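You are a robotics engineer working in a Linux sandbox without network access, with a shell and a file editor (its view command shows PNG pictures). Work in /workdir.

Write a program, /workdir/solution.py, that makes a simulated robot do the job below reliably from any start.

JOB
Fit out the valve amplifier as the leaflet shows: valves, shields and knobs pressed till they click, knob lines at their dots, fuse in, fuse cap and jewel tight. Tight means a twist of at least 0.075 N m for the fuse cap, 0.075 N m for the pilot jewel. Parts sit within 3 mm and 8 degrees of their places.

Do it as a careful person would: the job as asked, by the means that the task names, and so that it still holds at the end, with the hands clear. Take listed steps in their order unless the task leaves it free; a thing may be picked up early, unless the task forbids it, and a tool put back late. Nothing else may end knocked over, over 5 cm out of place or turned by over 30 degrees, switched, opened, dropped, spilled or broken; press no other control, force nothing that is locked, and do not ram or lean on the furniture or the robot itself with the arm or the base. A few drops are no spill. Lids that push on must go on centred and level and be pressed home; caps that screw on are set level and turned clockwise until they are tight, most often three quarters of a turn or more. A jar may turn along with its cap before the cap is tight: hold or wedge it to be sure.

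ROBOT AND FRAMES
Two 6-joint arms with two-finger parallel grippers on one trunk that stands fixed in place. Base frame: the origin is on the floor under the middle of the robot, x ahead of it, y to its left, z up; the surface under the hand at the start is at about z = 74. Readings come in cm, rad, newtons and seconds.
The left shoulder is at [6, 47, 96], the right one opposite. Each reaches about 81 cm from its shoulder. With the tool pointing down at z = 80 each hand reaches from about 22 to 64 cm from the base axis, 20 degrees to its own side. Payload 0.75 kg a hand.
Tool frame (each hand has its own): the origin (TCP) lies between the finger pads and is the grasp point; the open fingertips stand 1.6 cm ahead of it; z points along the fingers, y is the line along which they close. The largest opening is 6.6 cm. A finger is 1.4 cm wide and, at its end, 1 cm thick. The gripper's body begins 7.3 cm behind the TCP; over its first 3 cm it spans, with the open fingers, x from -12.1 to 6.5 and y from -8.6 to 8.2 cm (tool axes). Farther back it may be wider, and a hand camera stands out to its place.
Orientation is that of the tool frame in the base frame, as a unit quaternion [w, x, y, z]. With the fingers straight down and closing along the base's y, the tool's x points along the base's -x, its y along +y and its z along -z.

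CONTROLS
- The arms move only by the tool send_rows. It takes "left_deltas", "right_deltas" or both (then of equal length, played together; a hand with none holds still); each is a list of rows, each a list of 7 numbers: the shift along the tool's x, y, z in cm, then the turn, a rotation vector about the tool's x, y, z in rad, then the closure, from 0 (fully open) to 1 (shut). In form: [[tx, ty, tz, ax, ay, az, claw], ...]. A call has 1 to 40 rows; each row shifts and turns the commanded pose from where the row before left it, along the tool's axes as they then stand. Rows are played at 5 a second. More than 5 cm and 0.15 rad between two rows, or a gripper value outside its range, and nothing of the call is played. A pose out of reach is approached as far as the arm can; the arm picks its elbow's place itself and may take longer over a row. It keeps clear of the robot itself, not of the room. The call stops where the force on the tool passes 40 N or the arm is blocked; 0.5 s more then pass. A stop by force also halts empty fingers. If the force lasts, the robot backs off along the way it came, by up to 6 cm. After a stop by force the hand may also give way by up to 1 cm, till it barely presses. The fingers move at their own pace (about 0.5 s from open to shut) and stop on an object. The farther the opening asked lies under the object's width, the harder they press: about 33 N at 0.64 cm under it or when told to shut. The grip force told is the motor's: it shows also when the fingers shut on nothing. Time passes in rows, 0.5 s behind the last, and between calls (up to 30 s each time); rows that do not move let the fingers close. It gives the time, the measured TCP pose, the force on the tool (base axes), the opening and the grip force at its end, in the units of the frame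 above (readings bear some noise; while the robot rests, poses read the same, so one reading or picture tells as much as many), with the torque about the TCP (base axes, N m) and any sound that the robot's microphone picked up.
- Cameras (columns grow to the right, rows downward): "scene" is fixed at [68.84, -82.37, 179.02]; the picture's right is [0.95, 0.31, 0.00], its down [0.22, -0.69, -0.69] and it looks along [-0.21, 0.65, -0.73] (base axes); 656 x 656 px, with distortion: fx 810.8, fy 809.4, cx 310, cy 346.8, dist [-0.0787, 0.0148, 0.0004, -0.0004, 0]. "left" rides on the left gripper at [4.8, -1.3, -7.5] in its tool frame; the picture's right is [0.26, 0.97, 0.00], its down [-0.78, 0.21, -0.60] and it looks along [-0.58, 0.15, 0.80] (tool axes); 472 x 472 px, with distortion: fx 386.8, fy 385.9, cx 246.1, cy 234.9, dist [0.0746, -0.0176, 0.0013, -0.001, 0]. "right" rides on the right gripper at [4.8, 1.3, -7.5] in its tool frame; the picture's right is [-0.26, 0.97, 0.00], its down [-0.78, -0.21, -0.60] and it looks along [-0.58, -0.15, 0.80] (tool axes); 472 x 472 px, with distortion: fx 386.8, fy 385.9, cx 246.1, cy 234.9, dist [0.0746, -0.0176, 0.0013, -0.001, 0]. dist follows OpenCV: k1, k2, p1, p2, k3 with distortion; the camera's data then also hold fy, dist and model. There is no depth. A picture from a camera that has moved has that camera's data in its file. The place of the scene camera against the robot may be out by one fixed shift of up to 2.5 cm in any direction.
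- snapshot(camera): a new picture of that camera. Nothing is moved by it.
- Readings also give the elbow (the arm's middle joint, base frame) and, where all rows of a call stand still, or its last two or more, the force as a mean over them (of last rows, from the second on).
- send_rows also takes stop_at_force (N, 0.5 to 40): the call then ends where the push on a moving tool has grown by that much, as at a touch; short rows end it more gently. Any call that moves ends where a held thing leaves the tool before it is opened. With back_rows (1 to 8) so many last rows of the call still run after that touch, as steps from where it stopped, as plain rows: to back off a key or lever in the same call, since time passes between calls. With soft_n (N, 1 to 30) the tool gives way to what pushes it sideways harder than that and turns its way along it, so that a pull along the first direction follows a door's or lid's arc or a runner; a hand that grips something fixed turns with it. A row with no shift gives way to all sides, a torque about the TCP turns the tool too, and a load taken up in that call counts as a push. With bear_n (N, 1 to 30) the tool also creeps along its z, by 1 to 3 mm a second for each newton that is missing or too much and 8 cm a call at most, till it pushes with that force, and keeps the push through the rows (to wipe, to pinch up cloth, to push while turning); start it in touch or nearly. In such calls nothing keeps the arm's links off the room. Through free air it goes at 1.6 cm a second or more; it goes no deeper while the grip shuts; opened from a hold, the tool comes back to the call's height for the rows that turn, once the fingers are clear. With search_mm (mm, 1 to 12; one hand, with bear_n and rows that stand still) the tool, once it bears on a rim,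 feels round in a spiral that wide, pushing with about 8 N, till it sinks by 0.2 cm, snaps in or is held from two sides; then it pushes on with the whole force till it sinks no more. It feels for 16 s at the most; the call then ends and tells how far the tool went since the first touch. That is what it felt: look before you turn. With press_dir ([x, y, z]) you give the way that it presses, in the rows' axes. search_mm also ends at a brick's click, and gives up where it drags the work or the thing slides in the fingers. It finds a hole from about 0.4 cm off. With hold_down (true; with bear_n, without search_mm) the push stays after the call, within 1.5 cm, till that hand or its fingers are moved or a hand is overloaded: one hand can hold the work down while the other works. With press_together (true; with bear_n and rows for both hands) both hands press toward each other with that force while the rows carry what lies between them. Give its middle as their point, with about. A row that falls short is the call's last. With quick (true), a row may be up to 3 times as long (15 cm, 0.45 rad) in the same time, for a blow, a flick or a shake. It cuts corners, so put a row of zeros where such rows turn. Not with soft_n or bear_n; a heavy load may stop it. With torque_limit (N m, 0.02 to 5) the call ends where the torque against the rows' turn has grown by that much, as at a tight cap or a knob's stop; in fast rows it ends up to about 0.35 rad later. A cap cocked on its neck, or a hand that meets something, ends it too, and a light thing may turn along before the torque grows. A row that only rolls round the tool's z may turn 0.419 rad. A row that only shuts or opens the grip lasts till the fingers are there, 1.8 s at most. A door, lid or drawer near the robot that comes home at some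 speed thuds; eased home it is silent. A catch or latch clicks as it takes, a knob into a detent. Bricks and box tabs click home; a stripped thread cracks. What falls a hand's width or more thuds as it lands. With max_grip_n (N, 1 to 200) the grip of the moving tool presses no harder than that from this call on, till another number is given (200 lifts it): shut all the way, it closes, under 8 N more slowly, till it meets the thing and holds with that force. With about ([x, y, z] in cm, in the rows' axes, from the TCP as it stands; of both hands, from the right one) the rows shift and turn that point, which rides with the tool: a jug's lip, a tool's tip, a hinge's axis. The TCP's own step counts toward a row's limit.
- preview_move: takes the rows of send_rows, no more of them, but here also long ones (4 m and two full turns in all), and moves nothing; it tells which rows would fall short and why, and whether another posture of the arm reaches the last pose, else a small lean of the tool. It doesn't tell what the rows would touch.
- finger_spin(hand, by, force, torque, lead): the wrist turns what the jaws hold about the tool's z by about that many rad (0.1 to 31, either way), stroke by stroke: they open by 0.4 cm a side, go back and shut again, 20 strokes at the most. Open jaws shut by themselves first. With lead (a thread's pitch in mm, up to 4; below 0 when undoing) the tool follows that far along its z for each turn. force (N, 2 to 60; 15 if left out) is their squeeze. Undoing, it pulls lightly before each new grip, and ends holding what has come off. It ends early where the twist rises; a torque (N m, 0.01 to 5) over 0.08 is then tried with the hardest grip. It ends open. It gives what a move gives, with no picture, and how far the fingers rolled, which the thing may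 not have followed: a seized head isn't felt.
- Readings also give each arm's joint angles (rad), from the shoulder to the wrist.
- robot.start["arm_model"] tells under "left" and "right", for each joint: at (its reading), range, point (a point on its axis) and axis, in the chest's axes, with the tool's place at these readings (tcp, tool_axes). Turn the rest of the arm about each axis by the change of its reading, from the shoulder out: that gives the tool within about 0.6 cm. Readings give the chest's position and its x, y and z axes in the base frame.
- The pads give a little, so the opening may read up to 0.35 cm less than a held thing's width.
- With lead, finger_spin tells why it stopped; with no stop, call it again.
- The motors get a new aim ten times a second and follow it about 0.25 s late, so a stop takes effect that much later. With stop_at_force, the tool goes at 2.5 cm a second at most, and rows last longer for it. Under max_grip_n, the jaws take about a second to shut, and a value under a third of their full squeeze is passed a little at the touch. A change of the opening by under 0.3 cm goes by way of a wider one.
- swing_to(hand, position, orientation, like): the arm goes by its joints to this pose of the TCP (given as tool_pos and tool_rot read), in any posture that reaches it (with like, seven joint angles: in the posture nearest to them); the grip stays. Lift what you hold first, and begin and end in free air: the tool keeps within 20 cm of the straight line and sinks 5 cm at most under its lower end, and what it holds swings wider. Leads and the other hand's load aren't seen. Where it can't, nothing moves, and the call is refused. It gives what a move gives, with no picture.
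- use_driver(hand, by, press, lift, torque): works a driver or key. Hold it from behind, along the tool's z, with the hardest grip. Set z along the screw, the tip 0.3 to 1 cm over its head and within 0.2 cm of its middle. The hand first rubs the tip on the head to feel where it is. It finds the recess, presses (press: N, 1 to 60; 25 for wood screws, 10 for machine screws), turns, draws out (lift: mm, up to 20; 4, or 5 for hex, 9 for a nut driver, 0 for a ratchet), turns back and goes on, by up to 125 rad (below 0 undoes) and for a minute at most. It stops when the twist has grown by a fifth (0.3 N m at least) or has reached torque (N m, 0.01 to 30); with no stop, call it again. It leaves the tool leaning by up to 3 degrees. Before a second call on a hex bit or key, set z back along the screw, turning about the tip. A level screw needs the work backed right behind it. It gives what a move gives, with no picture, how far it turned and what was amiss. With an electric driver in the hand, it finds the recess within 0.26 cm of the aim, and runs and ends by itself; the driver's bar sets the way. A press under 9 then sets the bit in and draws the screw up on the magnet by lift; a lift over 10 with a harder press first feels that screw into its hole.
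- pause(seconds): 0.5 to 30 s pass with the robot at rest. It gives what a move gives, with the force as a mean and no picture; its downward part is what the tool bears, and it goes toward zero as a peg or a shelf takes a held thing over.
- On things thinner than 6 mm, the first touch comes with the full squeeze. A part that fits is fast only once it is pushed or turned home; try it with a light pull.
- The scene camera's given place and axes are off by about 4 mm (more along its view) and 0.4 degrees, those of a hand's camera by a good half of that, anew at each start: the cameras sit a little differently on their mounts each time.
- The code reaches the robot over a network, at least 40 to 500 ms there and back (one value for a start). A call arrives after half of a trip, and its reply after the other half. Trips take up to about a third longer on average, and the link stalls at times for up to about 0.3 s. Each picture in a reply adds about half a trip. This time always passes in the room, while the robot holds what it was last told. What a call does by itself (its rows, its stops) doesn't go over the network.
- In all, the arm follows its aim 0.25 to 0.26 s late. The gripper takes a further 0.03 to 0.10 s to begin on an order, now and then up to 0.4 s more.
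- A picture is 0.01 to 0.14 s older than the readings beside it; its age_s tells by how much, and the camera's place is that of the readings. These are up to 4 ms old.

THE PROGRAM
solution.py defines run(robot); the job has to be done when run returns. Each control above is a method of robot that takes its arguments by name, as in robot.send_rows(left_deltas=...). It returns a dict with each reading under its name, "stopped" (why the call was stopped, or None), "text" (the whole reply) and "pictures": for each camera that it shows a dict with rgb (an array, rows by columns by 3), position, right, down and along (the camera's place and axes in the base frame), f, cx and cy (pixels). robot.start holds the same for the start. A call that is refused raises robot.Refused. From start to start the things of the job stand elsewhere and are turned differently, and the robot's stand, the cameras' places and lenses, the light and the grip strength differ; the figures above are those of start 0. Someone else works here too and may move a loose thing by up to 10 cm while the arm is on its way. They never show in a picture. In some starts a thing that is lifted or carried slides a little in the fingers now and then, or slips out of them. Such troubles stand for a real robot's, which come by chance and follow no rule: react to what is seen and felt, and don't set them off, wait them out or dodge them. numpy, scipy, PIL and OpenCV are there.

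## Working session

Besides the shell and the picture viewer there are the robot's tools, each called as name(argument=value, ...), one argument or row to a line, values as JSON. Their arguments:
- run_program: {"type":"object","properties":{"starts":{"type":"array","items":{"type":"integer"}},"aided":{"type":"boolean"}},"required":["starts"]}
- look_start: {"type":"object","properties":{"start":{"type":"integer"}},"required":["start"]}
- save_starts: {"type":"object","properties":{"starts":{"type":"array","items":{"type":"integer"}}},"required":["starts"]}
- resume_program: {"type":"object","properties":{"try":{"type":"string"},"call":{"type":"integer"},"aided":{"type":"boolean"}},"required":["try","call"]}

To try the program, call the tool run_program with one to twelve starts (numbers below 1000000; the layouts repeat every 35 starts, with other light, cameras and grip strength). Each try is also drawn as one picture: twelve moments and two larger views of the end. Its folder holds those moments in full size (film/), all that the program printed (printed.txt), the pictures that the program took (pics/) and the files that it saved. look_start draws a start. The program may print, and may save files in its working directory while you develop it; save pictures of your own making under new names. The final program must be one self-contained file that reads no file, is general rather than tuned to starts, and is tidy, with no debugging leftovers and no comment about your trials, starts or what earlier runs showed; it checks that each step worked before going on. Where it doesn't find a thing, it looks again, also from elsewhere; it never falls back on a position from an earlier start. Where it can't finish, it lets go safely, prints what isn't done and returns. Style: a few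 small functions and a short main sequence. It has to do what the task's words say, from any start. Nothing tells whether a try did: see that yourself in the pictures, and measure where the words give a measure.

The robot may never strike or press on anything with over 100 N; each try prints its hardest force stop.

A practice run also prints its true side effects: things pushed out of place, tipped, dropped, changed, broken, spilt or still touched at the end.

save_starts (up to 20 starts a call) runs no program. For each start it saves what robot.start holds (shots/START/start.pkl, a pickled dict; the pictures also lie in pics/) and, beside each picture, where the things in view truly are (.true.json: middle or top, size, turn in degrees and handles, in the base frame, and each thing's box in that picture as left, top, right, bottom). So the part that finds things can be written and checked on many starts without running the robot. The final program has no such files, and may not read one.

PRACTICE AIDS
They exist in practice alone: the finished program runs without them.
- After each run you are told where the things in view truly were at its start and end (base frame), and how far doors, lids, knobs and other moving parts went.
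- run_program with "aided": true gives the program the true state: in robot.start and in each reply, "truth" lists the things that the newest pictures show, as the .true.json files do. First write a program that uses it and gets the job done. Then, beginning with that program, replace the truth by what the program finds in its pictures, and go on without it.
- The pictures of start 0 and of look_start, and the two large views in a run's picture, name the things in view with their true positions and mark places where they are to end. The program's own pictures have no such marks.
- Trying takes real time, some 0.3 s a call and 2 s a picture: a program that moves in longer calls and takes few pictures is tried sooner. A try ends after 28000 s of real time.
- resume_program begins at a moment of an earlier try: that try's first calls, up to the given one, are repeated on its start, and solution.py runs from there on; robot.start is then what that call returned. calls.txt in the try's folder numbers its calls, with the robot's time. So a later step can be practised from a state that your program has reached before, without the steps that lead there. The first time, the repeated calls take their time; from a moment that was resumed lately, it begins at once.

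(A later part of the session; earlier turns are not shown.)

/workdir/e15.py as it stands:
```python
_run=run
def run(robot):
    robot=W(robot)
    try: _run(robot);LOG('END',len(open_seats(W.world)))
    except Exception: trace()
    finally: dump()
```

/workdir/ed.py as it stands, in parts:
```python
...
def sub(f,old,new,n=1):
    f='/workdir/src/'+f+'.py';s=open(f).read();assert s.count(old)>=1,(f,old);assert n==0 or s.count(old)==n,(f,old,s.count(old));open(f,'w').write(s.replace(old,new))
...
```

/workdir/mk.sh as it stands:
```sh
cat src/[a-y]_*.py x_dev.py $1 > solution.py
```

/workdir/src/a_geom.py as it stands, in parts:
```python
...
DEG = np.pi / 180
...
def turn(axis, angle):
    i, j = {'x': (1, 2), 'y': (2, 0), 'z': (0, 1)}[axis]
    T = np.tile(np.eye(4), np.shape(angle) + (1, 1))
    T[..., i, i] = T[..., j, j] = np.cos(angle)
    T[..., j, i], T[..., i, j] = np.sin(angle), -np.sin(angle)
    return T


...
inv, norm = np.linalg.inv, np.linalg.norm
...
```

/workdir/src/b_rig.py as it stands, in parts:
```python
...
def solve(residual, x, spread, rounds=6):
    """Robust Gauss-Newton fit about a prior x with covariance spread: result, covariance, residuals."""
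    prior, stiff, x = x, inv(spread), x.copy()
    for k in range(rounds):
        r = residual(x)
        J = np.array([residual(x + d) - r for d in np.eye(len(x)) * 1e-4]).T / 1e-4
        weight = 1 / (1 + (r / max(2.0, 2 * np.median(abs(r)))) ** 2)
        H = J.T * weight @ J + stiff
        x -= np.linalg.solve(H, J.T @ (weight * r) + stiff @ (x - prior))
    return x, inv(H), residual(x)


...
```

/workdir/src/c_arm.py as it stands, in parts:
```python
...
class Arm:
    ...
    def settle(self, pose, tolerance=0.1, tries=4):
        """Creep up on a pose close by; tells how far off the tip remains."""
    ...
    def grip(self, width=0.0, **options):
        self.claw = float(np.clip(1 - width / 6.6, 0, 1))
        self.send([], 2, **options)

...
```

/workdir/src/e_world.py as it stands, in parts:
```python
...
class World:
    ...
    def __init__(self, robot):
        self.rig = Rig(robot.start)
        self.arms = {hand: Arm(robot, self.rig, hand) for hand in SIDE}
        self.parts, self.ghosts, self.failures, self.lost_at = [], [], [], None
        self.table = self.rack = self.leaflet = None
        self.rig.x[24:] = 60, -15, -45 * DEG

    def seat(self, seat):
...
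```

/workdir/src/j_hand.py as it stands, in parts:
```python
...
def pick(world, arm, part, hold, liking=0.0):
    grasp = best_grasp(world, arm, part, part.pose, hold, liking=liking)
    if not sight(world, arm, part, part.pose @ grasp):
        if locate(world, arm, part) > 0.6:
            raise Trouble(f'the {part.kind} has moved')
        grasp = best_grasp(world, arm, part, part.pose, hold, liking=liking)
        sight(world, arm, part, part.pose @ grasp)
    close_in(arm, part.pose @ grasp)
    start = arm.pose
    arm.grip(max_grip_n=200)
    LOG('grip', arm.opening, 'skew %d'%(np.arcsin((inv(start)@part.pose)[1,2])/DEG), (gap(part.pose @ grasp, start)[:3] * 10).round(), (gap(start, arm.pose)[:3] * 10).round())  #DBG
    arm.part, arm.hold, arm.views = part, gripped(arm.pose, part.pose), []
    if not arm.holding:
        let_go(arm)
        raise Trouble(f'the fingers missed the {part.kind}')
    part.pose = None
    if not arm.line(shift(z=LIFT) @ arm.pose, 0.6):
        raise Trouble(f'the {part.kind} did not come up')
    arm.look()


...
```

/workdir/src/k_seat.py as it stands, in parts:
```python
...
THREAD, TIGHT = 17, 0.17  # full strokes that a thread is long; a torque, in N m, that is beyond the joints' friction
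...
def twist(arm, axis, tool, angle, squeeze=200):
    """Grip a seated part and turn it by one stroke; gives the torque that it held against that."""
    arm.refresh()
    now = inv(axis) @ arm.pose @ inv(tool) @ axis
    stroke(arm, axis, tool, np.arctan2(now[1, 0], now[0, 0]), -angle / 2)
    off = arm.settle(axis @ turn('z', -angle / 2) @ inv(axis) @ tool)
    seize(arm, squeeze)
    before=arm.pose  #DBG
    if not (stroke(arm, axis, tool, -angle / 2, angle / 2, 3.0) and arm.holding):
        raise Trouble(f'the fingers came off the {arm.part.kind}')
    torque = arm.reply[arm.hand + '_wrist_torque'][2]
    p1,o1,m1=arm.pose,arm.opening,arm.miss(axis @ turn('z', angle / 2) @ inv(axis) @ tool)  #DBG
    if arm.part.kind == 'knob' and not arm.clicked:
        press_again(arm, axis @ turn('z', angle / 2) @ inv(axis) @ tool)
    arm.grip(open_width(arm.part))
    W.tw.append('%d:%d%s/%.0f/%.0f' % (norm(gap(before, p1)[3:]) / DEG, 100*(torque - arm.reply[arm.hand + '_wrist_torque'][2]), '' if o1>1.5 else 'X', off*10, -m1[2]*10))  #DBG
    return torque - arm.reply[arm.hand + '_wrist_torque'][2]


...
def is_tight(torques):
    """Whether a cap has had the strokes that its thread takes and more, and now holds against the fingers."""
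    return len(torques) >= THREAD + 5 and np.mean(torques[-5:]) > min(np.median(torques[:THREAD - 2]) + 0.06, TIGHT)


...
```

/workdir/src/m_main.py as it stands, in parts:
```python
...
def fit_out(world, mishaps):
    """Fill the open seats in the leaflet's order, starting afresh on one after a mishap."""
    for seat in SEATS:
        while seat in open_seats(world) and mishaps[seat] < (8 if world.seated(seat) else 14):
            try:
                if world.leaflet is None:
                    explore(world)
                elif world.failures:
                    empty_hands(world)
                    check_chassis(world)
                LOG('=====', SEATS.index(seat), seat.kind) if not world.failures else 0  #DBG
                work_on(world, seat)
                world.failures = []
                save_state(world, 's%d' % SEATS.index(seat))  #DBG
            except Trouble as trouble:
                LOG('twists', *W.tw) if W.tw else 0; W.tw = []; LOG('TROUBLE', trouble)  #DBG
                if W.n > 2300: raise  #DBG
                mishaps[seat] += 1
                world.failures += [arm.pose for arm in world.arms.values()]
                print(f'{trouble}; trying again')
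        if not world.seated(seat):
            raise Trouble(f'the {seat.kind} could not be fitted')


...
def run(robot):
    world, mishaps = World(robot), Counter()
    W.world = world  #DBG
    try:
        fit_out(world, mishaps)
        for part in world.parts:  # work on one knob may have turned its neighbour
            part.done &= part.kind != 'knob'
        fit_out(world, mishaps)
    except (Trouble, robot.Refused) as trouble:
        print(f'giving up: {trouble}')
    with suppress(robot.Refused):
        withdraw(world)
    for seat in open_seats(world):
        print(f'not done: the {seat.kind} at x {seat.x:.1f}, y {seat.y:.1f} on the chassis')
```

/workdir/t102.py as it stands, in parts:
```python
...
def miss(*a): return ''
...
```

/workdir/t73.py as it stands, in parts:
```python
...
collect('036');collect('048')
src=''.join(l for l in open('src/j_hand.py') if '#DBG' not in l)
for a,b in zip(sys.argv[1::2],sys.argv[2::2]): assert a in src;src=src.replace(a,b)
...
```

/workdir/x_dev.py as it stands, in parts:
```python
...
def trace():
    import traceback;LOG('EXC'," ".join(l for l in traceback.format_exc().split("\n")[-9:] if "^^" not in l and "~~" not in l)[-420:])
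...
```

```bash
cd /workdir && grep -n -A40 '===== 10' runs/050_start47/log.txt | grep -v ' pic \|  f ' | cut -c1-700 | head -40; grep -h twists runs/051_start54/log.txt | head -2; grep -h twists runs/050_start50/log.txt | head -2;  grep -h twists runs/050_start38/log.txt | head -2
```

```text
394:[748 111s] ===== 10 cap
395-[748 111s] route 4.2 r30/1.2
398-[754 112s] locate 0.54 0.1 None
400-[758 113s] sight 0.41 lead 0.00 [ 1.  0. -1.] None
401-[762 113s] grip 1.95 skew 0 [-0. -1. -0.] [-0.  0.  1.]
404-[767 114s] hold 0.37/0.37 [-1. -1. -1.] None L0
406-[770 115s] hold 0.38/0.38 [ 0. -0. -1.] None L0
415-[787 115s] peck 0 1,1,4 
416-[789 115s] pull 0.08
418-[796 115s] take right 37 y255 3 [ 2. -0.  1.]
419-[806 115s] STOP stopped in row 18 (right hand): the held thing left the tool; the commanded pose is now the measured one
420-[809 115s] HEARD pop
421-[812 115s] STOP stopped in row 14 (right hand): the force on the tool passed its limit at 40 N (the readings are from after the stop); the commanded pose is now the measured one
422-[817 116s] STOP stopped in row 14 (right hand): the force on the tool passed its limit at 40 N (the readings are from after the stop); the commanded pose is now the measured one
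423-[823 116s] STOP stopped in row 16 (right hand): the held thing left the tool; the commanded pose is now the measured one
424-[828 116s] STOP stopped in row 14 (right hand): the force on the tool passed its limit at 40 N (the readings are from after the stop); the commanded pose is now the measured one
425-[833 116s] STOP stopped in row 15 (right hand): the held thing left the tool; the commanded pose is now the measured one
426-[838 116s] STOP stopped in row 15 (right hand): the held thing left the tool; the commanded pose is now the measured one
427-[843 116s] STOP stopped in row 15 (right hand): the held thing left the tool; the commanded pose is now the measured one
428-[848 116s] STOP stopped in row 15 (right hand): the held thing left the tool; the commanded pose is now the measured one
429-[854 116s] STOP stopped in row 15 (right hand): the held thing left the tool; the commanded pose is now the measured one
430-[859 116s] STOP stopped in row 15 (right hand): the held thing left the tool; the commanded pose is now the measured one
431-[864 116s] STOP stopped in row 16 (right hand): the held thing left the tool; the commanded pose is now the measured one
432-[869 116s] STOP stopped in row 14 (right hand): the held thing left the tool; the commanded pose is now the measured one
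433-[874 116s] STOP stopped in row 14 (right hand): the held thing left the tool; the commanded pose is now the measured one
434-[878 116s] twists 54:-1X/1/-7 34:4X/2/-11 35:4X/1/-8 49:5X/1/-7 37:0X/0/-9 45:-4X/1/-6 44:1X/1/-6 45:-1X/0/-6 43:-3X/1/-7 44:4X/0/-8 40:3X/1/-7 42:1X/1/-7 38:-3X/1/-8 38:3X/1/-5
[934 144s] twists 59:10/1/0 59:0/0/0 59:0/1/-0 59:-1/1/0 59:0/0/-0 59:29/0/-0 59:5/1/-0 59:-6/0/-0 59:9/0/0 59:26/0/-0 59:4/0/-0 59:0/1/1 59:2/0/0 59:9/1/-1 59:24/1/1 59:8/1/-1 59:7/1/-0 29:23/1/-0 29:2/1/-0 29:3/1/-1 29:4/1/-1 29:-1/2/-2 29:17/2/-1 29:12/1/-1 29:17/1/-1 29:11/1/-1
[1116 151s] twists 60:8/0/0 59:-8/1/-1 60:6/1/-0 60:3/0/-1 60:3/1/-2 59:1/1/-1 60:6/1/-1 60:8/0/-1 59:3/1/-0 60:-3/1/-1 59:7/1/-1 59:4/1/-1 59:-3/0/-0 60:-1/0/-1 60:0/1/-2 60:-2/1/-1 59:12/1/-1 29:-3/1/-0 29:8/1/-1 29:7/1/-1 30:5/1/-0 29:13/1/-1 29:12/1/-1 29:10/1/-2
[784 127s] twists 47:-8X/1/-5 42:-7X/1/-7 44:1X/0/-6 40:2X/1/-6 41:0X/1/-5 40:2X/0/-6 42:-5X/1/-6 39:2X/1/-6 39:-4X/0/-6 38:-7X/1/-6 39:-10X/1/-5 34:-9X/1/-4 26:-3X/0/-3 30:-2X/1/-3
[885 128s] twists 59:3/1/-1 60:-3/0/-1 59:21/1/0 30:5/1/0 29:-2/1/0 30:5/2/-2 30:4/1/-1 29:10/1/-1 29:6/1/-0 29:10/1/-1 29:3/1/0 29:0/1/-1 30:9/1/0 29:10/1/-1 29:3/1/-1 30:11/1/-1 29:-3/2/-2
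[945 124s] twists 60:27/1/-0 59:7/1/1 60:6/1/0 59:26/1/-1 60:9/1/-0 60:14/0/-0 59:13/0/0 60:25/1/1 59:17/1/-0 60:4/1/-0 60:12/1/1 60:7/1/-0 60:2/1/-0 59:13/1/-0 59:6/0/-0 60:8/1/-1 59:48/1/-0 29:22/1/0 29:6/1/-0
[1153 129s] twists 59:3/1/-0 60:0/1/-1 59:5/1/1 59:0/1/-0 59:3/0/-0 59:5/1/1 59:6/1/-1 59:-3/1/-1 59:0/0/0 59:5/1/-0 59:0/1/-1 60:0/1/-0 59:10/1/-0 59:5/1/-0 59:-5/1/0 59:-7/1/-1 59:9/1/-0 29:9/3/-3 29:9/1/-1 29:18/0/-2 29:0/1/-1 29:0/1/-0 28:6/1/-1 29:10/1/-1 29:9/2/-3 29:16/1/-1 29:6/1/-1 29:17/0/-1 29:15/0/-2 29:12/1/-1 29:3/1/-0
```

```bash
cd /workdir && export OMP_NUM_THREADS=1 && cat > p3.py <<'E'
from ed import sub
sub('src/k_seat.py',"    off = arm.settle(axis @ turn('z', -angle / 2) @ inv(axis) @ tool)\n","    arm.settle(axis @ turn('z', -angle / 2) @ inv(axis) @ tool)\n    off = norm(arm.miss(axis @ turn('z', -angle / 2) @ inv(axis) @ tool))  #DBG\n")
sub('src/j_hand.py',"    start = arm.pose\n    arm.grip(max_grip_n=200)","    start = arm.pose  #DBG\n    arm.grip(max_grip_n=200)")
sub('src/b_rig.py',"    for k in range(rounds):\n        r = residual(x)","    for _ in range(rounds):\n        r = residual(x)")
sub('src/e_world.py',"        self.rig.x[24:] = 60, -15, -45 * DEG\n","        self.rig.x[24:] = 60, -15, -45 * DEG  # room that the hands keep out of till the chassis is found\n")
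sub('src/k_seat.py',"len(torques) >= THREAD + 5 and np.mean(torques[-5:])","len(torques) >= THREAD + 6 and np.mean(torques[-6:])")
sub('src/m_main.py',"""    except (Trouble, robot.Refused) as trouble:
        print(f'giving up: {trouble}')
""","""    except Exception as trouble:  # whatever went wrong, the hands still have to let go and get clear
        trace()  #DBG
        print(f'giving up: {trouble}')
""")
sub('src/m_main.py',"""            except Trouble as trouble:
""","""            except (Trouble, ValueError) as trouble:
                trace() if isinstance(trouble, ValueError) else 0  #DBG
""")
E
cat ed.py | head -20; python p3.py; grep -l EXC runs/05[01]*/log.txt; cat mo.sh; time sh mo.sh e15.py 1; tail -3 runs/mock_1/log.txt; grep -c TROUBLE runs/mock_1/log.txt
```

```text
import re
def sub(f,old,new,n=1):
    f='/workdir/src/'+f+'.py';s=open(f).read();assert s.count(old)>=1,(f,old);assert n==0 or s.count(old)==n,(f,old,s.count(old));open(f,'w').write(s.replace(old,new))
def redef(f,name,new):
    """replace a top-level function (or a method if name starts with a dot)"""
    f='/workdir/src/'+f+'.py';s=open(f).read();ind='    ' if name[0]=='.' else '';name=name.lstrip('.')
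    m=re.search(r'^%sdef %s\(.*?(?=\n\n+%s[^ \n]|\n\n+[^ \n]|\n*\Z)'%(ind,name,ind),s,re.S|re.M);assert m,(f,name)
    open(f,'w').write(s[:m.start()]+new.strip('\n')+s[m.end():])
export OMP_NUM_THREADS=1; sh mk.sh $1; python mock.py $2 > /dev/null; mkdir -p runs/mock_1; cp /tmp/mock/log.txt runs/mock_1/; python lg.py mock_1 ${3:-odd} | cut -c1-${4:-400}
## mock_1 1030 calls 101 s
[1026 101s] dot 0 1.00 0.60 9 
[1026 101s] CHECKPOINT s16
[1030 101s] END 0
0
Traceback (most recent call last):
  File "/workdir/p3.py", line 2, in <module>
    sub('src/k_seat.py',"    off = arm.settle(axis @ turn('z', -angle / 2) @ inv(axis) @ tool)\n","    arm.settle(axis @ turn('z', -angle / 2) @ inv(axis) @ tool)\n    off = norm(arm.miss(axis @ turn('z', -angle / 2) @ inv(axis) @ tool))  #DBG\n")
    ~~~^^^^^^^^^^^^^^^^^^^^^^^^^^^^^^^^^^^^^^^^^^^^^^^^^^^^^^^^^^^^^^^^^^^^^^^^^^^^^^^^^^^^^^^^^^^^^^^^^^^^^^^^^^^^^^^^^^^^^^^^^^^^^^^^^^^^^^^^^^^^^^^^^^^^^^^^^^^^^^^^^^^^^^^^^^^^^^^^^^^^^^^^^^^^^^^^^^^^^^^^^^^^^^^^^^^^^^^^^^^^^^^^^^^^^^^^^^^^^^^^
  File "/workdir/ed.py", line 3, in sub
    f='/workdir/src/'+f+'.py';s=open(f).read();assert s.count(old)>=1,(f,old);assert n==0 or s.count(old)==n,(f,old,s.count(old));open(f,'w').write(s.replace(old,new))
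                                ~~~~^^^
FileNotFoundError: [Errno 2] No such file or directory: '/workdir/src/src/k_seat.py.py'

real	1m41.030s
user	1m40.797s
sys	0m0.628s
```

```bash
cd /workdir && export OMP_NUM_THREADS=1 && sed -i "s#'src/\([a-z_]*\)\.py'#'\1'#" p3.py && python p3.py && cat > fin.sh <<'E'
cat src/[a-y]_*.py | grep -v '#DBG' > solution.py
E
sh fin.sh && python -m pyflakes solution.py 2>&1 | head; grep -n 'LOG\|W\.\|DBG' solution.py | grep -v 'LOW\|view\.' | head; cp solution.py /tmp/clean.py; sed -n 1,200p mock.py | grep -n 'solution\|log' ; (sh mo.sh e15.py 2; tail -1 runs/mock_1/log.txt)
```

```text
python3.13: No module named pyflakes
3:os.makedirs('/tmp/mock',exist_ok=True);src=open('/workdir/solution.py').read();os.chdir('/tmp/mock');os.system('rm -f pics*.pk *.ck')
4:G={};exec(compile(src,'solution.py','exec'),G);globals().update({k:v for k,v in G.items() if k[0]!='_'})
47:    G['run'](m);print(open('log.txt').read())
## mock_1 1030 calls 101 s
[1030 101s] END 0
Traceback (most recent call last):
  File "/workdir/mock.py", line 37, in <module>
    run=glob.glob(f'/workdir/runs/02[23]_start{sys.argv[1]}')[0];m=Mock(int(sys.argv[1]));ch=[t for t in m.start['truth'] if 'chassis' in t['name']][0]
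        ~~~~~~~~~~~~~~~~~~~~~~~~~~~~~~~~~~~~~~~~~~~~~~~~~~~~~^^^
IndexError: list index out of range
```

```bash
cd /workdir && export OMP_NUM_THREADS=1 && rm -f /tmp/mock/log.txt && (sh mo.sh e15.py 1; tail -1 runs/mock_1/log.txt); grep -c DBG solution.py; tail -8 solution.py
```

```text
## mock_1 1157 calls 104 s
12 knob@752 | 2.8 r0/1.1 | locate 0.60 0.0 e4,-3,2 t0/0 | S.60 lead 0.00 [0 0 0] e4,-3,2 t0/0 | H.60/0.60 [0 0 0] L9 | line 0 1.00 | H.60/0.60 [0 0 0] L9 | line 85 1.00 | H.60/0.60 [0 0 0] L9 | line 85 1.00 | H.60/0.60 [0 0 0] L9 | line 0 1.00 | H.60/0.60 [0 0 0] L9 | line 85 1.00 | H.60/0.60 [0 0 0] L9 | line 85 1.00 | TROUBLE the knob does not stay still in the fingers | down [2 -5 0] lean 0 | H
[1157 104s] END 0
44
Arm.send=send
def dump(): pickle.dump(list(W.T.values()),open('truth.pkl','wb'));pickle.dump(SV,open('sv.pkl','wb'))
_run=run
def run(robot):
    robot=W(robot)
    try: _run(robot);LOG('END',len(open_seats(W.world)))
    except Exception: trace()
    finally: dump()
```

```bash
cd /workdir && grep -n 'knob_line' mock.py; sh mk.sh e15.py; python -c "
import ast,sys
ast.parse(open('solution.py').read());print('ok')"
```

```text
44:    G['find_furniture'],G['find_parts']=ff,fp;G['fit']=lambda s,pose,*a,**k:(pose,.6);G['paint']=lambda *a:0;G['knob_line']=lambda *a:(np.random.choice([0,0,0,0,0,1.5]),1)
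ok
```

run_program(
  starts=[71,75,77,81,84,86,88,90,94,98,99,103],
  aided=false,
)

```text
start 71: the program ran to its end; ended at 3020 s after 1412 calls; force stops 0; side effects: none; picture: runs/053_start71/film.png
truly, at the start (base frame, cm): amplifier chassis middle [56.4, -23.4, 79.7], turned -48.0 degrees; glass fuse middle [39.6, -3.1, 76.0], turned -45.0 degrees; rectifier valve middle [59.9, 8.2, 78.6], turned -65.0 degrees; power valve middle [41.8, 23.2, 77.9], turned 86.0 degrees; power valve middle [49.8, 7.1, 78.4], turned -45.0 degrees; preamp valve middle [39.0, 4.2, 77.6], turned -45.0 degrees; valve shield middle [36.6, 15.6, 77.1], turned -166.0 degrees; preamp valve middle [43.0, 0.3, 77.6], turned -45.0 degrees; valve shield middle [46.4, 3.7, 78.7], turned -45.0 degrees; preamp valve middle [47.0, -3.7, 77.6], turned -45.0 degrees; valve shield middle [50.3, -0.3, 78.7], turned -45.0 degrees; pointer knob middle [26.4, -9.4, 75.0], turned 122.0 degrees; pointer knob middle [32.8, -9.9, 76.4], turned -45.0 degrees; pointer knob middle [36.8, -13.9, 76.4], turned -45.0 degrees; pointer knob middle [32.2, -2.5, 76.4], turned -45.0 degrees; pointer knob middle [36.2, -6.5, 76.4], turned -45.0 degrees
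truly, at the end (base frame, cm): amplifier chassis middle [56.4, -23.4, 79.7], turned -48.0 degrees; glass fuse middle [48.6, -15.6, 81.2], turned -60.0 degrees; rectifier valve middle [57.9, -16.4, 84.5], turned -127.0 degrees; power valve middle [61.1, -20.1, 83.7], turned 64.0 degrees; power valve middle [64.4, -23.7, 83.8], turned -23.0 degrees; preamp valve middle [53.7, -20.1, 82.7], turned -61.0 degrees; valve shield middle [53.7, -20.2, 82.9], turned -167.0 degrees; preamp valve middle [63.2, -30.5, 82.8], turned -77.0 degrees; valve shield middle [58.4, -25.3, 82.9], turned -46.0 degrees; preamp valve middle [58.4, -25.3, 82.7], turned -47.0 degrees; valve shield middle [63.1, -30.5, 82.9], turned -48.0 degrees; pointer knob middle [60.0, -36.0, 80.7], turned -49.0 degrees; pointer knob middle [47.9, -22.7, 80.7], turned -48.0 degrees; pointer knob middle [50.9, -26.1, 80.7], turned -47.0 degrees; pointer knob middle [54.0, -29.4, 80.7], turned -47.0 degrees; pointer knob middle [57.0, -32.7, 80.7], turned -47.0 degrees
the jewel does not come tight; trying again
the jewel does not come tight; trying again

start 75: the program ran to its end; ended at 2466 s after 1340 calls; force stops 0; side effects: none; picture: runs/053_start75/film.png
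truly, at the start (base frame, cm): amplifier chassis middle [61.0, -13.7, 79.7], turned -47.0 degrees; glass fuse middle [43.1, 7.5, 76.0], turned -45.0 degrees; rectifier valve middle [65.6, 19.3, 75.6], turned -41.0 degrees; power valve middle [53.5, 27.7, 77.9], turned 51.0 degrees; power valve middle [53.3, 17.7, 78.4], turned -45.0 degrees; preamp valve middle [42.6, 14.8, 77.6], turned -45.0 degrees; valve shield middle [42.3, 23.9, 77.1], turned 122.0 degrees; preamp valve middle [46.5, 10.9, 77.6], turned -45.0 degrees; valve shield middle [49.9, 14.3, 78.7], turned -45.0 degrees; preamp valve middle [50.5, 6.9, 77.6], turned -45.0 degrees; valve shield middle [53.9, 10.3, 78.7], turned -45.0 degrees; pointer knob middle [32.4, 4.7, 76.4], turned -45.0 degrees; pointer knob middle [32.9, -4.2, 74.8], turned 168.0 degrees; pointer knob middle [38.9, -7.3, 74.8], turned 176.0 degrees; pointer knob middle [35.8, 8.1, 76.4], turned -45.0 degrees; pointer knob middle [39.7, 4.1, 76.4], turned -45.0 degrees
truly, at the end (base frame, cm): amplifier chassis middle [61.0, -13.7, 79.7], turned -47.0 degrees; rectifier valve middle [62.4, -6.6, 84.4], turned 175.0 degrees; power valve middle [69.0, -13.9, 83.8], turned 6.0 degrees; power valve middle [65.7, -10.3, 83.7], turned -82.0 degrees; valve shield middle [58.3, -10.5, 82.9], turned 46.0 degrees; valve shield middle [63.1, -15.6, 82.9], turned -137.0 degrees; valve shield middle [67.8, -20.7, 82.9], turned -62.0 degrees; pointer knob middle [58.7, -19.7, 80.7], turned -46.0 degrees; pointer knob middle [61.7, -23.0, 80.7], turned -48.0 degrees; pointer knob middle [64.8, -26.3, 80.7], turned -48.0 degrees; pointer knob middle [52.5, -13.1, 80.7], turned -46.0 degrees; pointer knob middle [55.6, -16.4, 80.7],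 turned -46.0 degrees; fuse cap middle [53.2, -5.9, 82.1], turned -49.0 degrees; pilot jewel middle [49.1, -9.4, 80.9], turned -32.0 degrees

start 77: the program ran to its end; ended at 1911 s after 733 calls; force stops 0; side effects: none; picture: runs/053_start77/film.png
truly, at the start (base frame, cm): amplifier chassis middle [58.9, -20.7, 79.7], turned -44.0 degrees; glass fuse middle [46.7, 4.0, 76.0], turned -45.0 degrees; rectifier valve middle [70.1, 14.3, 75.5], turned 119.0 degrees; power valve middle [48.4, 25.3, 77.9], turned 79.0 degrees; power valve middle [56.9, 14.1, 78.4], turned -45.0 degrees; preamp valve middle [40.0, 20.4, 76.7], turned 155.0 degrees; valve shield middle [49.5, 14.7, 78.7], turned -45.0 degrees; preamp valve middle [50.1, 7.4, 77.6], turned -45.0 degrees; valve shield middle [53.5, 10.7, 78.7], turned -45.0 degrees; preamp valve middle [54.0, 3.4, 77.6], turned -45.0 degrees; valve shield middle [57.4, 6.8, 78.7], turned -45.0 degrees; pointer knob middle [32.7, 6.7, 74.8], turned -84.0 degrees; pointer knob middle [34.4, -3.8, 74.8], turned 28.0 degrees; pointer knob middle [37.2, -7.6, 74.8], turned 148.0 degrees; pointer knob middle [34.7, 13.8, 74.8], turned 39.0 degrees; pointer knob middle [43.3, 0.6, 76.4], turned -45.0 degrees
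truly, at the end (base frame, cm): amplifier chassis middle [58.9, -20.7, 79.7], turned -44.0 degrees; glass fuse middle [46.7, 4.0, 76.0], turned -45.0 degrees; rectifier valve middle [73.7, 11.7, 75.6], turned 132.0 degrees; power valve middle [48.4, 25.3, 77.9], turned 79.0 degrees; power valve middle [40.4, 14.5, 77.9], turned -104.0 degrees; preamp valve middle [40.0, 20.4, 76.7], turned 155.0 degrees; valve shield middle [49.5, 14.7, 78.7], turned -45.0 degrees; preamp valve middle [50.1, 7.3, 77.6], turned -45.0 degrees; valve shield middle [53.5, 10.7, 78.7], turned -45.0 degrees; preamp valve middle [54.0, 3.4, 77.6], turned -45.0 degrees; valve shield middle [57.4, 6.8, 78.7], turned -45.0 degrees; pointer knob middle [32.7, 6.7, 74.8], turned -84.0 degrees; pointer knob middle [34.4, -3.8, 74.8], turned 28.0 degrees; pointer knob middle [37.2, -7.6, 74.8], turned 148.0 degrees; pointer knob middle [34.7, 13.8, 74.8], turned 39.0 degrees; pointer knob middle [43.3, 0.6, 76.4], turned -45.0 degrees
the fingers missed the rectifier; trying again
the arm was stopped on its way; trying again
no way was found to take the rectifier to its seat; trying again
no way was found to take the rectifier to its seat; trying again
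no way was found to take the rectifier to its seat; trying again
the rectifier is not where it was thought to be; trying again
the rectifier is not where it was thought to be; trying again
the rectifier is not where it was thought to be; trying again
the rectifier is not where it was thought to be; trying again
the rectifier is not where it was thought to be; trying again
the rectifier is not where it was thought to be; trying again
the rectifier is not where it was thought to be; trying again
the rectifier is not where it was thought to be; trying again
the rectifier is not where it was thought to be; trying again
giving up: the rectifier could not be fitted
not done: the rectifier at x -4.2, y 5.8 on the chassis
not done: the power at x 0.8, y 5.8 on the chassis
not done: the power at x 5.6, y 5.8 on the chassis
not done: the preamp at x -4.2, y 0.2 on the chassis
not done: the preamp at x 2.8, y 0.2 on the chassis
not done: the preamp at x 9.8, y 0.2 on the chassis
not done: the shield at x -4.2, y 0.2 on the chassis
not done: the shield at x 2.8, y 0.2 on the chassis
not done: the shield at x 9.8, y 0.2 on the chassis
not done: the fuse at x -11.0, y -0.4 on the chassis
not done: the cap at x -11.0, y -0.4 on the chassis
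not done: the jewel at x -11.2, y -5.8 on the chassis
not done: the knob at x -6.2, y -5.8 on the chassis
not done: the knob at x -1.7, y -5.8 on the chassis
not done: the knob at x 2.8, y -5.8 on the chassis
not done: the knob at x 7.3, y -5.8 on the chassis
not done: the knob at x 11.8, y -5.8 on the chassis

start 81: the program ran to its end; ended at 2956 s after 1443 calls; force stops 0; side effects: none; picture: runs/053_start81/film.png
truly, at the start (base frame, cm): amplifier chassis middle [64.5, -8.5, 79.7], turned -43.0 degrees; glass fuse middle [46.7, 11.0, 76.0], turned -45.0 degrees; rectifier valve middle [67.2, 11.7, 78.6], turned -9.0 degrees; power valve middle [49.2, 32.6, 77.9], turned -68.0 degrees; power valve middle [73.3, 24.2, 77.9], turned -46.0 degrees; preamp valve middle [45.3, 26.4, 76.7], turned 10.0 degrees; valve shield middle [49.5, 21.8, 78.7], turned -45.0 degrees; preamp valve middle [50.1, 14.4, 77.6], turned -45.0 degrees; valve shield middle [53.5, 17.8, 78.7], turned -45.0 degrees; preamp valve middle [54.0, 10.5, 77.6], turned -45.0 degrees; valve shield middle [57.4, 13.9, 78.7], turned -45.0 degrees; pointer knob middle [32.9, 2.8, 74.8], turned -22.0 degrees; pointer knob middle [34.5, -0.7, 74.8], turned -118.0 degrees; pointer knob middle [38.0, -3.7, 74.8], turned -34.0 degrees; pointer knob middle [39.3, 11.6, 76.4], turned -45.0 degrees; pointer knob middle [43.3, 7.6, 76.4], turned -45.0 degrees
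truly, at the end (base frame, cm): amplifier chassis middle [64.5, -8.5, 79.7], turned -43.0 degrees; rectifier valve middle [65.4, -1.5, 84.5], turned -141.0 degrees; power valve middle [69.0, -4.8, 83.8], turned -53.0 degrees; power valve middle [72.5, -8.1, 83.8], turned -17.0 degrees; valve shield middle [61.6, -5.5, 82.9], turned -88.0 degrees; valve shield middle [66.7, -10.2, 82.9], turned -89.0 degrees; valve shield middle [71.9, -15.0, 82.9], turned -87.0 degrees; pointer knob middle [69.3, -20.8, 80.7], turned -47.0 degrees; pointer knob middle [62.7, -14.7, 80.7], turned -40.0 degrees; pointer knob middle [59.4, -11.6, 80.7], turned -41.0 degrees; pointer knob middle [56.1, -8.6, 80.7], turned -42.0 degrees; pointer knob middle [66.0, -17.7, 80.7], turned -39.0 degrees; fuse cap middle [56.2, -1.3, 82.1], turned -27.0 degrees; pilot jewel middle [52.4, -5.2, 80.9], turned -29.0 degrees

start 84: the program ran to its end; ended at 3095 s after 1400 calls; force stops 0; side effects: none; picture: runs/053_start84/film.png
truly, at the start (base frame, cm): amplifier chassis middle [58.1, -23.1, 79.7], turned -48.0 degrees; glass fuse middle [39.6, -3.1, 76.0], turned -45.0 degrees; rectifier valve middle [61.3, 9.0, 75.5], turned -53.0 degrees; power valve middle [42.1, 19.4, 77.9], turned 53.0 degrees; power valve middle [49.8, 7.1, 78.4], turned -45.0 degrees; preamp valve middle [39.0, 4.2, 77.6], turned -45.0 degrees; valve shield middle [36.5, 13.2, 77.1], turned -153.0 degrees; preamp valve middle [43.0, 0.3, 77.6], turned -45.0 degrees; valve shield middle [46.4, 3.7, 78.7], turned -45.0 degrees; preamp valve middle [47.0, -3.7, 77.6], turned -45.0 degrees; valve shield middle [50.3, -0.3, 78.7], turned -45.0 degrees; pointer knob middle [23.5,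 -8.2, 75.0], turned 106.0 degrees; pointer knob middle [31.1, -14.8, 75.0], turned -35.0 degrees; pointer knob middle [41.0, -19.2, 74.8], turned -92.0 degrees; pointer knob middle [32.2, -2.5, 76.4], turned -45.0 degrees; pointer knob middle [36.2, -6.5, 76.4], turned -45.0 degrees
truly, at the end (base frame, cm): amplifier chassis middle [58.1, -23.1, 79.7], turned -48.0 degrees; glass fuse middle [50.3, -15.3, 81.2], turned -63.0 degrees; rectifier valve middle [59.5, -16.1, 84.4], turned 104.0 degrees; power valve middle [62.9, -19.7, 83.7], turned 6.0 degrees; power valve middle [66.1, -23.3, 83.7], turned -18.0 degrees; preamp valve middle [55.4, -19.8, 82.7], turned -61.0 degrees; valve shield middle [55.4, -19.9, 82.9], turned 170.0 degrees; preamp valve middle [64.9, -30.2, 82.7], turned -92.0 degrees; valve shield middle [60.1, -25.0, 82.9], turned -63.0 degrees; preamp valve middle [60.1, -25.1, 82.7], turned -63.0 degrees; valve shield middle [64.8, -30.2, 82.9], turned -47.0 degrees; pointer knob middle [58.7, -32.4, 80.7], turned -47.0 degrees; pointer knob middle [55.7, -29.1, 80.7], turned -48.0 degrees; pointer knob middle [61.8, -35.7, 80.7], turned -45.0 degrees; pointer knob middle [49.6, -22.5, 80.7], turned -49.0 degrees; pointer knob middle [52.6, -25.8, 80.7], turned -49.0 degrees

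start 86: the program ran to its end; ended at 2665 s after 1268 calls; force stops 0; side effects: none; picture: runs/053_start86/film.png
truly, at the start (base frame, cm): amplifier chassis middle [58.4, -14.1, 79.7], turned -49.0 degrees; glass fuse middle [43.1, 7.5, 76.0], turned -45.0 degrees; rectifier valve middle [67.2, 17.4, 75.6], turned 106.0 degrees; power valve middle [49.2, 31.8, 75.6], turned 1.0 degrees; power valve middle [53.3, 17.7, 78.4], turned -45.0 degrees; preamp valve middle [40.9, 27.6, 76.7], turned 57.0 degrees; valve shield middle [46.0, 18.2, 78.7], turned -45.0 degrees; preamp valve middle [46.5, 10.9, 77.6], turned -45.0 degrees; valve shield middle [49.9, 14.3, 78.7], turned -45.0 degrees; preamp valve middle [50.5, 6.9, 77.6], turned -45.0 degrees; valve shield middle [53.9, 10.3, 78.7], turned -45.0 degrees; pointer knob middle [30.1, -1.7, 74.8], turned 19.0 degrees; pointer knob middle [36.3, 0.7, 76.4], turned -45.0 degrees; pointer knob middle [33.5, -7.5, 74.8], turned -40.0 degrees; pointer knob middle [30.7, 12.9, 74.8], turned 59.0 degrees; pointer knob middle [39.7, 4.1, 76.4], turned -45.0 degrees
truly, at the end (base frame, cm): amplifier chassis middle [58.3, -14.1, 79.7], turned -49.0 degrees; glass fuse middle [50.9, -6.0, 81.2], turned -66.0 degrees; rectifier valve middle [60.0, -7.1, 84.4], turned 67.0 degrees; power valve middle [66.3, -14.5, 83.7], turned -71.0 degrees; power valve middle [63.2, -10.9, 83.7], turned -93.0 degrees; valve shield middle [60.3, -16.1, 82.9], turned -96.0 degrees; valve shield middle [55.7, -10.8, 82.9], turned -80.0 degrees; preamp valve middle [64.9, -21.4, 82.7], turned -50.0 degrees; valve shield middle [64.9, -21.4, 82.9], turned -95.0 degrees; pointer knob middle [58.7, -23.4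, 80.7], turned -49.0 degrees; pointer knob middle [55.8, -20.0, 80.7], turned -48.0 degrees; pointer knob middle [49.9, -13.2, 80.7], turned -48.0 degrees; pointer knob middle [52.8, -16.6, 80.7], turned -45.0 degrees; pointer knob middle [61.7, -26.8, 80.7], turned -48.0 degrees; fuse cap middle [50.8, -6.0, 82.1], turned -34.0 degrees; pilot jewel middle [46.6, -9.4, 80.9], turned -22.0 degrees

start 88: the program ran to its end; ended at 2677 s after 1331 calls; force stops 0; side effects: none; picture: runs/053_start88/film.png
truly, at the start (base frame, cm): amplifier chassis middle [61.8, -19.0, 79.7], turned -50.0 degrees; glass fuse middle [46.7, 4.0, 76.0], turned -45.0 degrees; rectifier valve middle [60.8, 10.2, 79.1], turned -45.0 degrees; power valve middle [52.9, 18.1, 78.4], turned -45.0 degrees; power valve middle [56.9, 14.1, 78.4], turned -45.0 degrees; preamp valve middle [34.5, 17.3, 76.7], turned 127.0 degrees; valve shield middle [43.2, 21.3, 77.1], turned 94.0 degrees; preamp valve middle [50.1, 7.4, 77.6], turned -45.0 degrees; valve shield middle [53.5, 10.7, 78.7], turned -45.0 degrees; preamp valve middle [54.0, 3.4, 77.6], turned -45.0 degrees; valve shield middle [57.4, 6.8, 78.7], turned -45.0 degrees; pointer knob middle [35.9, 1.1, 76.4], turned -45.0 degrees; pointer knob middle [32.6, -7.1, 74.8], turned 6.0 degrees; pointer knob middle [39.1, -8.4, 74.8], turned -140.0 degrees; pointer knob middle [39.3, 4.5, 76.4], turned -45.0 degrees; pointer knob middle [43.3, 0.6, 76.4], turned -45.0 degrees
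truly, at the end (base frame, cm): amplifier chassis middle [61.8, -19.0, 79.7], turned -50.0 degrees; rectifier valve middle [63.5, -12.0, 84.4], turned -45.0 degrees; power valve middle [66.7, -15.9, 83.7], turned -64.0 degrees; power valve middle [69.7, -19.6, 83.8], turned -57.0 degrees; valve shield middle [59.2, -15.7, 82.9], turned 55.0 degrees; valve shield middle [63.7, -21.0, 82.9], turned -97.0 degrees; valve shield middle [68.2, -26.4, 82.9], turned -65.0 degrees; pointer knob middle [59.1, -24.9, 80.7], turned -49.0 degrees; pointer knob middle [62.0, -28.3, 80.7], turned -49.0 degrees; pointer knob middle [64.9, -31.8, 80.7], turned -50.0 degrees; pointer knob middle [53.3, -18.0, 80.7], turned -49.0 degrees; pointer knob middle [56.2, -21.4, 80.7], turned -50.0 degrees; fuse cap middle [54.4, -10.8, 82.1], turned -3.0 degrees; pilot jewel middle [50.1, -14.2, 80.9], turned -20.0 degrees

start 90: the program ran to its end; ended at 93 s after 33 calls; force stops 0; side effects: none; picture: runs/053_start90/film.png
truly, at the start (base frame, cm): amplifier chassis middle [59.7, -26.3, 79.7], turned -45.0 degrees; glass fuse middle [46.7, -3.1, 76.0], turned -45.0 degrees; rectifier valve middle [64.6, -2.7, 78.6], turned -125.0 degrees; power valve middle [58.4, 18.5, 75.6], turned 120.0 degrees; power valve middle [64.7, 12.5, 75.6], turned -50.0 degrees; preamp valve middle [46.1, 4.2, 77.6], turned -45.0 degrees; valve shield middle [49.5, 7.6, 78.7], turned -45.0 degrees; preamp valve middle [50.1, 0.3, 77.6], turned -45.0 degrees; valve shield middle [53.5, 3.7, 78.7], turned -45.0 degrees; preamp valve middle [54.0, -3.7, 77.6], turned -45.0 degrees; valve shield middle [57.4, -0.3, 78.7], turned -45.0 degrees; pointer knob middle [34.2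, -6.5, 76.4], turned 56.0 degrees; pointer knob middle [34.5, -14.3, 74.8], turned 36.0 degrees; pointer knob middle [38.1, -18.4, 74.8], turned -3.0 degrees; pointer knob middle [33.4, 3.4, 74.8], turned -168.0 degrees; pointer knob middle [43.3, -6.5, 76.4], turned -45.0 degrees
truly, at the end (base frame, cm): amplifier chassis middle [59.7, -26.3, 79.7], turned -45.0 degrees; glass fuse middle [46.7, -3.1, 76.0], turned -45.0 degrees; rectifier valve middle [64.6, -2.7, 78.6], turned -125.0 degrees; power valve middle [58.4, 18.5, 75.6], turned 120.0 degrees; power valve middle [64.7, 12.5, 75.6], turned -50.0 degrees; preamp valve middle [46.1, 4.2, 77.6], turned -45.0 degrees; valve shield middle [49.5, 7.6, 78.7], turned -45.0 degrees; preamp valve middle [50.1, 0.3, 77.6], turned -45.0 degrees; valve shield middle [53.5, 3.7, 78.7], turned -45.0 degrees; preamp valve middle [54.0, -3.7, 77.6], turned -45.0 degrees; valve shield middle [57.4, -0.3, 78.7], turned -45.0 degrees; pointer knob middle [34.2, -6.5, 76.4], turned 56.0 degrees; pointer knob middle [34.5, -14.3, 74.8], turned 36.0 degrees; pointer knob middle [38.1, -18.4, 74.8], turned -3.0 degrees; pointer knob middle [33.4, 3.4, 74.8], turned -168.0 degrees; pointer knob middle [43.3, -6.5, 76.4], turned -45.0 degrees
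no free way; trying again
no free way; trying again
no free way; trying again
no free way; trying again
no free way; trying again
no free way; trying again
no free way; trying again
no free way; trying again
no free way; trying again
no free way; trying again
no free way; trying again
no free way; trying again
no free way; trying again
no free way; trying again
giving up: the rectifier could not be fitted
not done: the rectifier at x -4.2, y 5.8 on the chassis
not done: the power at x 0.8, y 5.8 on the chassis
not done: the power at x 5.6, y 5.8 on the chassis
not done: the preamp at x -4.2, y 0.2 on the chassis
not done: the preamp at x 2.8, y 0.2 on the chassis
not done: the preamp at x 9.8, y 0.2 on the chassis
not done: the shield at x -4.2, y 0.2 on the chassis
not done: the shield at x 2.8, y 0.2 on the chassis
not done: the shield at x 9.8, y 0.2 on the chassis
not done: the fuse at x -11.0, y -0.4 on the chassis
not done: the cap at x -11.0, y -0.4 on the chassis
not done: the jewel at x -11.2, y -5.8 on the chassis
not done: the knob at x -6.2, y -5.8 on the chassis
not done: the knob at x -1.7, y -5.8 on the chassis
not done: the knob at x 2.8, y -5.8 on the chassis
not done: the knob at x 7.3, y -5.8 on the chassis
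not done: the knob at x 11.8, y -5.8 on the chassis

start 94: the program ran to its end; ended at 2664 s after 1347 calls; force stops 0; side effects: none; picture: runs/053_start94/film.png
truly, at the start (base frame, cm): amplifier chassis middle [66.9, -13.8, 79.7], turned -40.0 degrees; glass fuse middle [46.7, 4.0, 76.0], turned -45.0 degrees; rectifier valve middle [60.8, 10.2, 79.1], turned -45.0 degrees; power valve middle [42.8, 21.4, 77.9], turned -164.0 degrees; power valve middle [66.5, 12.9, 77.9], turned -82.0 degrees; preamp valve middle [38.4, 14.7, 76.7], turned -126.0 degrees; valve shield middle [49.5, 14.7, 78.7], turned -45.0 degrees; preamp valve middle [50.1, 7.4, 77.6], turned -45.0 degrees; valve shield middle [53.5, 10.7, 78.7], turned -45.0 degrees; preamp valve middle [54.0, 3.4, 77.6], turned -45.0 degrees; valve shield middle [57.4, 6.8, 78.7], turned -45.0 degrees; pointer knob middle [35.9, 1.1, 76.4], turned -45.0 degrees; pointer knob middle [33.3, -4.0, 74.8], turned -36.0 degrees; pointer knob middle [38.2, -11.3, 74.8], turned 177.0 degrees; pointer knob middle [33.9, 8.6, 74.8], turned 27.0 degrees; pointer knob middle [43.3, 0.6, 76.4], turned -45.0 degrees
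truly, at the end (base frame, cm): amplifier chassis middle [66.9, -13.7, 79.7], turned -41.0 degrees; glass fuse middle [58.2, -6.9, 81.2], turned -48.0 degrees; rectifier valve middle [67.4, -6.6, 84.4], turned 40.0 degrees; power valve middle [71.2, -9.8, 83.7], turned 67.0 degrees; power valve middle [74.9, -12.9, 83.7], turned 25.0 degrees; valve shield middle [63.8, -10.9, 82.9], turned -73.0 degrees; preamp valve middle [69.2, -15.4, 82.7], turned -85.0 degrees; valve shield middle [69.1, -15.4, 82.9], turned -55.0 degrees; preamp valve middle [74.4, -19.9, 82.7], turned -39.0 degrees; valve shield middle [74.5, -19.9, 82.9], turned -70.0 degrees; pointer knob middle [65.2, -20.0, 80.7], turned -39.0 degrees; pointer knob middle [58.4, -14.1, 80.7], turned -39.0 degrees; pointer knob middle [61.8, -17.0, 80.7], turned -41.0 degrees; pointer knob middle [68.7, -22.9, 80.7], turned -39.0 degrees; pointer knob middle [72.1, -25.8, 80.7], turned -40.0 degrees; fuse cap middle [58.3, -6.9, 82.1], turned -40.0 degrees

start 98: the program ran to its end; ended at 2939 s after 1461 calls; force stops 0; side effects: none; picture: runs/053_start98/film.png
truly, at the start (base frame, cm): amplifier chassis middle [63.0, -16.6, 79.7], turned -50.0 degrees; glass fuse middle [46.7, 4.0, 76.0], turned -45.0 degrees; rectifier valve middle [73.7, 11.9, 78.6], turned 19.0 degrees; power valve middle [54.9, 25.5, 77.9], turned 104.0 degrees; power valve middle [56.9, 14.1, 78.4], turned -45.0 degrees; preamp valve middle [46.1, 11.3, 77.6], turned -45.0 degrees; valve shield middle [42.7, 20.4, 77.1], turned -175.0 degrees; preamp valve middle [50.1, 7.4, 77.6], turned -45.0 degrees; valve shield middle [53.5, 10.7, 78.7], turned -45.0 degrees; preamp valve middle [54.0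, 3.4, 77.6], turned -45.0 degrees; valve shield middle [57.4, 6.8, 78.7], turned -45.0 degrees; pointer knob middle [29.4, 4.0, 74.8], turned -73.0 degrees; pointer knob middle [34.2, -3.6, 74.8], turned -80.0 degrees; pointer knob middle [38.6, -8.2, 74.8], turned 158.0 degrees; pointer knob middle [36.0, 11.4, 74.8], turned -147.0 degrees; pointer knob middle [43.3, 0.6, 76.4], turned -45.0 degrees
truly, at the end (base frame, cm): amplifier chassis middle [63.0, -16.6, 79.7], turned -50.0 degrees; rectifier valve middle [64.8, -9.7, 84.4], turned 164.0 degrees; power valve middle [67.9, -13.5, 83.7], turned 24.0 degrees; power valve middle [71.0, -17.2, 83.7], turned -81.0 degrees; preamp valve middle [60.5, -13.3, 82.7], turned -79.0 degrees; valve shield middle [60.5, -13.3, 82.9], turned 146.0 degrees; preamp valve middle [65.0, -18.7, 82.7], turned -63.0 degrees; valve shield middle [65.0, -18.7, 82.9], turned -95.0 degrees; preamp valve middle [69.4, -24.1, 82.7], turned -51.0 degrees; valve shield middle [69.4, -24.0, 82.9], turned -81.0 degrees; pointer knob middle [60.3, -22.5, 80.7], turned -47.0 degrees; pointer knob middle [66.1, -29.4, 80.7], turned -50.0 degrees; pointer knob middle [63.2, -26.0, 80.7], turned -51.0 degrees; pointer knob middle [54.6, -15.6, 80.7], turned -51.0 degrees; pointer knob middle [57.5, -19.0, 80.7], turned -50.0 degrees; fuse cap middle [55.7, -8.4, 82.1], turned -53.0 degrees
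the knob is not where it was thought to be; trying again
the hand did not get to its place; trying again

start 99: the program ran to its end; ended at 3510 s after 1789 calls; force stops 0; side effects: none; picture: runs/053_start99/film.png
truly, at the start (base frame, cm): amplifier chassis middle [61.5, -12.8, 79.7], turned -44.0 degrees; glass fuse middle [46.7, 11.0, 76.0], turned -45.0 degrees; rectifier valve middle [66.0, 14.0, 78.6], turned -121.0 degrees; power valve middle [54.2, 31.7, 77.9], turned -172.0 degrees; power valve middle [61.1, 29.7, 75.6], turned -46.0 degrees; preamp valve middle [39.7, 27.2, 76.7], turned -136.0 degrees; valve shield middle [49.5, 21.8, 78.7], turned -45.0 degrees; preamp valve middle [50.1, 14.4, 77.6], turned -45.0 degrees; valve shield middle [53.5, 17.8, 78.7], turned -45.0 degrees; preamp valve middle [54.0, 10.5, 77.6], turned -45.0 degrees; valve shield middle [57.4, 13.9, 78.7], turned -45.0 degrees; pointer knob middle [33.4, 12.8, 74.8], turned -128.0 degrees; pointer knob middle [33.7, 2.0, 74.8], turned -125.0 degrees; pointer knob middle [40.9, -3.8, 74.8], turned -96.0 degrees; pointer knob middle [32.2, 17.0, 74.8], turned -129.0 degrees; pointer knob middle [43.3, 7.6, 76.4], turned -45.0 degrees
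truly, at the end (base frame, cm): amplifier chassis middle [61.5, -12.8, 79.7], turned -44.0 degrees; rectifier valve middle [62.5, -5.7, 84.4], turned -149.0 degrees; power valve middle [66.1, -9.1, 83.7], turned 162.0 degrees; power valve middle [69.5, -12.4, 83.7], turned -54.0 degrees; preamp valve middle [58.6, -9.8, 82.7], turned -164.0 degrees; valve shield middle [63.7, -14.6, 82.9], turned -89.0 degrees; valve shield middle [58.6, -9.7, 82.9], turned -75.0 degrees; valve shield middle [68.8, -19.4, 82.9], turned -89.0 degrees; pointer knob middle [56.3, -15.8, 80.7], turned -44.0 degrees; pointer knob middle [59.6, -18.9, 80.7], turned -44.0 degrees; pointer knob middle [66.1, -25.1, 80.7], turned -44.0 degrees; pointer knob middle [53.0, -12.7, 80.7], turned -44.0 degrees; pointer knob middle [62.8, -22.0, 80.7], turned -44.0 degrees; fuse cap middle [53.3, -5.5, 82.1], turned -29.0 degrees; pilot jewel middle [49.4, -9.2, 80.9], turned -27.0 degrees

start 103: the program ran to its end; ended at 2869 s after 1365 calls; force stops 0; side effects: none; picture: runs/053_start103/film.png
truly, at the start (base frame, cm): amplifier chassis middle [55.9, -18.6, 79.7], turned -44.0 degrees; glass fuse middle [39.6, 4.0, 76.0], turned -45.0 degrees; rectifier valve middle [58.2, 8.4, 78.6], turned 18.0 degrees; power valve middle [45.8, 18.1, 78.4], turned -45.0 degrees; power valve middle [49.8, 14.1, 78.4], turned -45.0 degrees; preamp valve middle [37.5, 19.7, 76.7], turned 73.0 degrees; valve shield middle [42.4, 14.7, 78.7], turned -45.0 degrees; preamp valve middle [43.0, 7.4, 77.6], turned -45.0 degrees; valve shield middle [46.4, 10.7, 78.7], turned -45.0 degrees; preamp valve middle [47.0, 3.4, 77.6], turned -45.0 degrees; valve shield middle [50.3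, 6.8, 78.7], turned -45.0 degrees; pointer knob middle [23.7, 2.2, 75.0], turned 117.0 degrees; pointer knob middle [30.1, -8.0, 74.8], turned 98.0 degrees; pointer knob middle [33.0, -13.2, 74.8], turned 143.0 degrees; pointer knob middle [32.2, 4.5, 76.4], turned -45.0 degrees; pointer knob middle [36.2, 0.6, 76.4], turned -45.0 degrees
truly, at the end (base frame, cm): amplifier chassis middle [55.9, -18.6, 79.7], turned -44.0 degrees; rectifier valve middle [56.9, -11.5, 84.4], turned -26.0 degrees; power valve middle [63.9, -18.3, 83.7], turned -119.0 degrees; power valve middle [60.5, -14.9, 83.7], turned -134.0 degrees; preamp valve middle [53.0, -15.5, 82.7], turned 57.0 degrees; valve shield middle [58.1, -20.4, 82.9], turned -13.0 degrees; preamp valve middle [58.1, -20.3, 82.7], turned -73.0 degrees; valve shield middle [53.0, -15.5, 82.9], turned -28.0 degrees; preamp valve middle [63.2, -25.2, 82.7], turned -58.0 degrees; valve shield middle [63.1, -25.2, 82.9], turned -43.0 degrees; pointer knob middle [60.4, -30.9, 80.7], turned -40.0 degrees; pointer knob middle [57.2, -27.8, 80.7], turned -46.0 degrees; pointer knob middle [53.9, -24.7, 80.7], turned -45.0 degrees; pointer knob middle [50.7, -21.6, 80.7], turned -44.0 degrees; pointer knob middle [47.4, -18.5, 80.7], turned -43.0 degrees; fuse cap middle [47.7, -11.2, 82.1], turned -28.0 degrees
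the hand did not get to its place; trying again
the fingers missed the jewel; trying again
the jewel is not where it was thought to be; trying again
the hand did not get to its place; trying again
```

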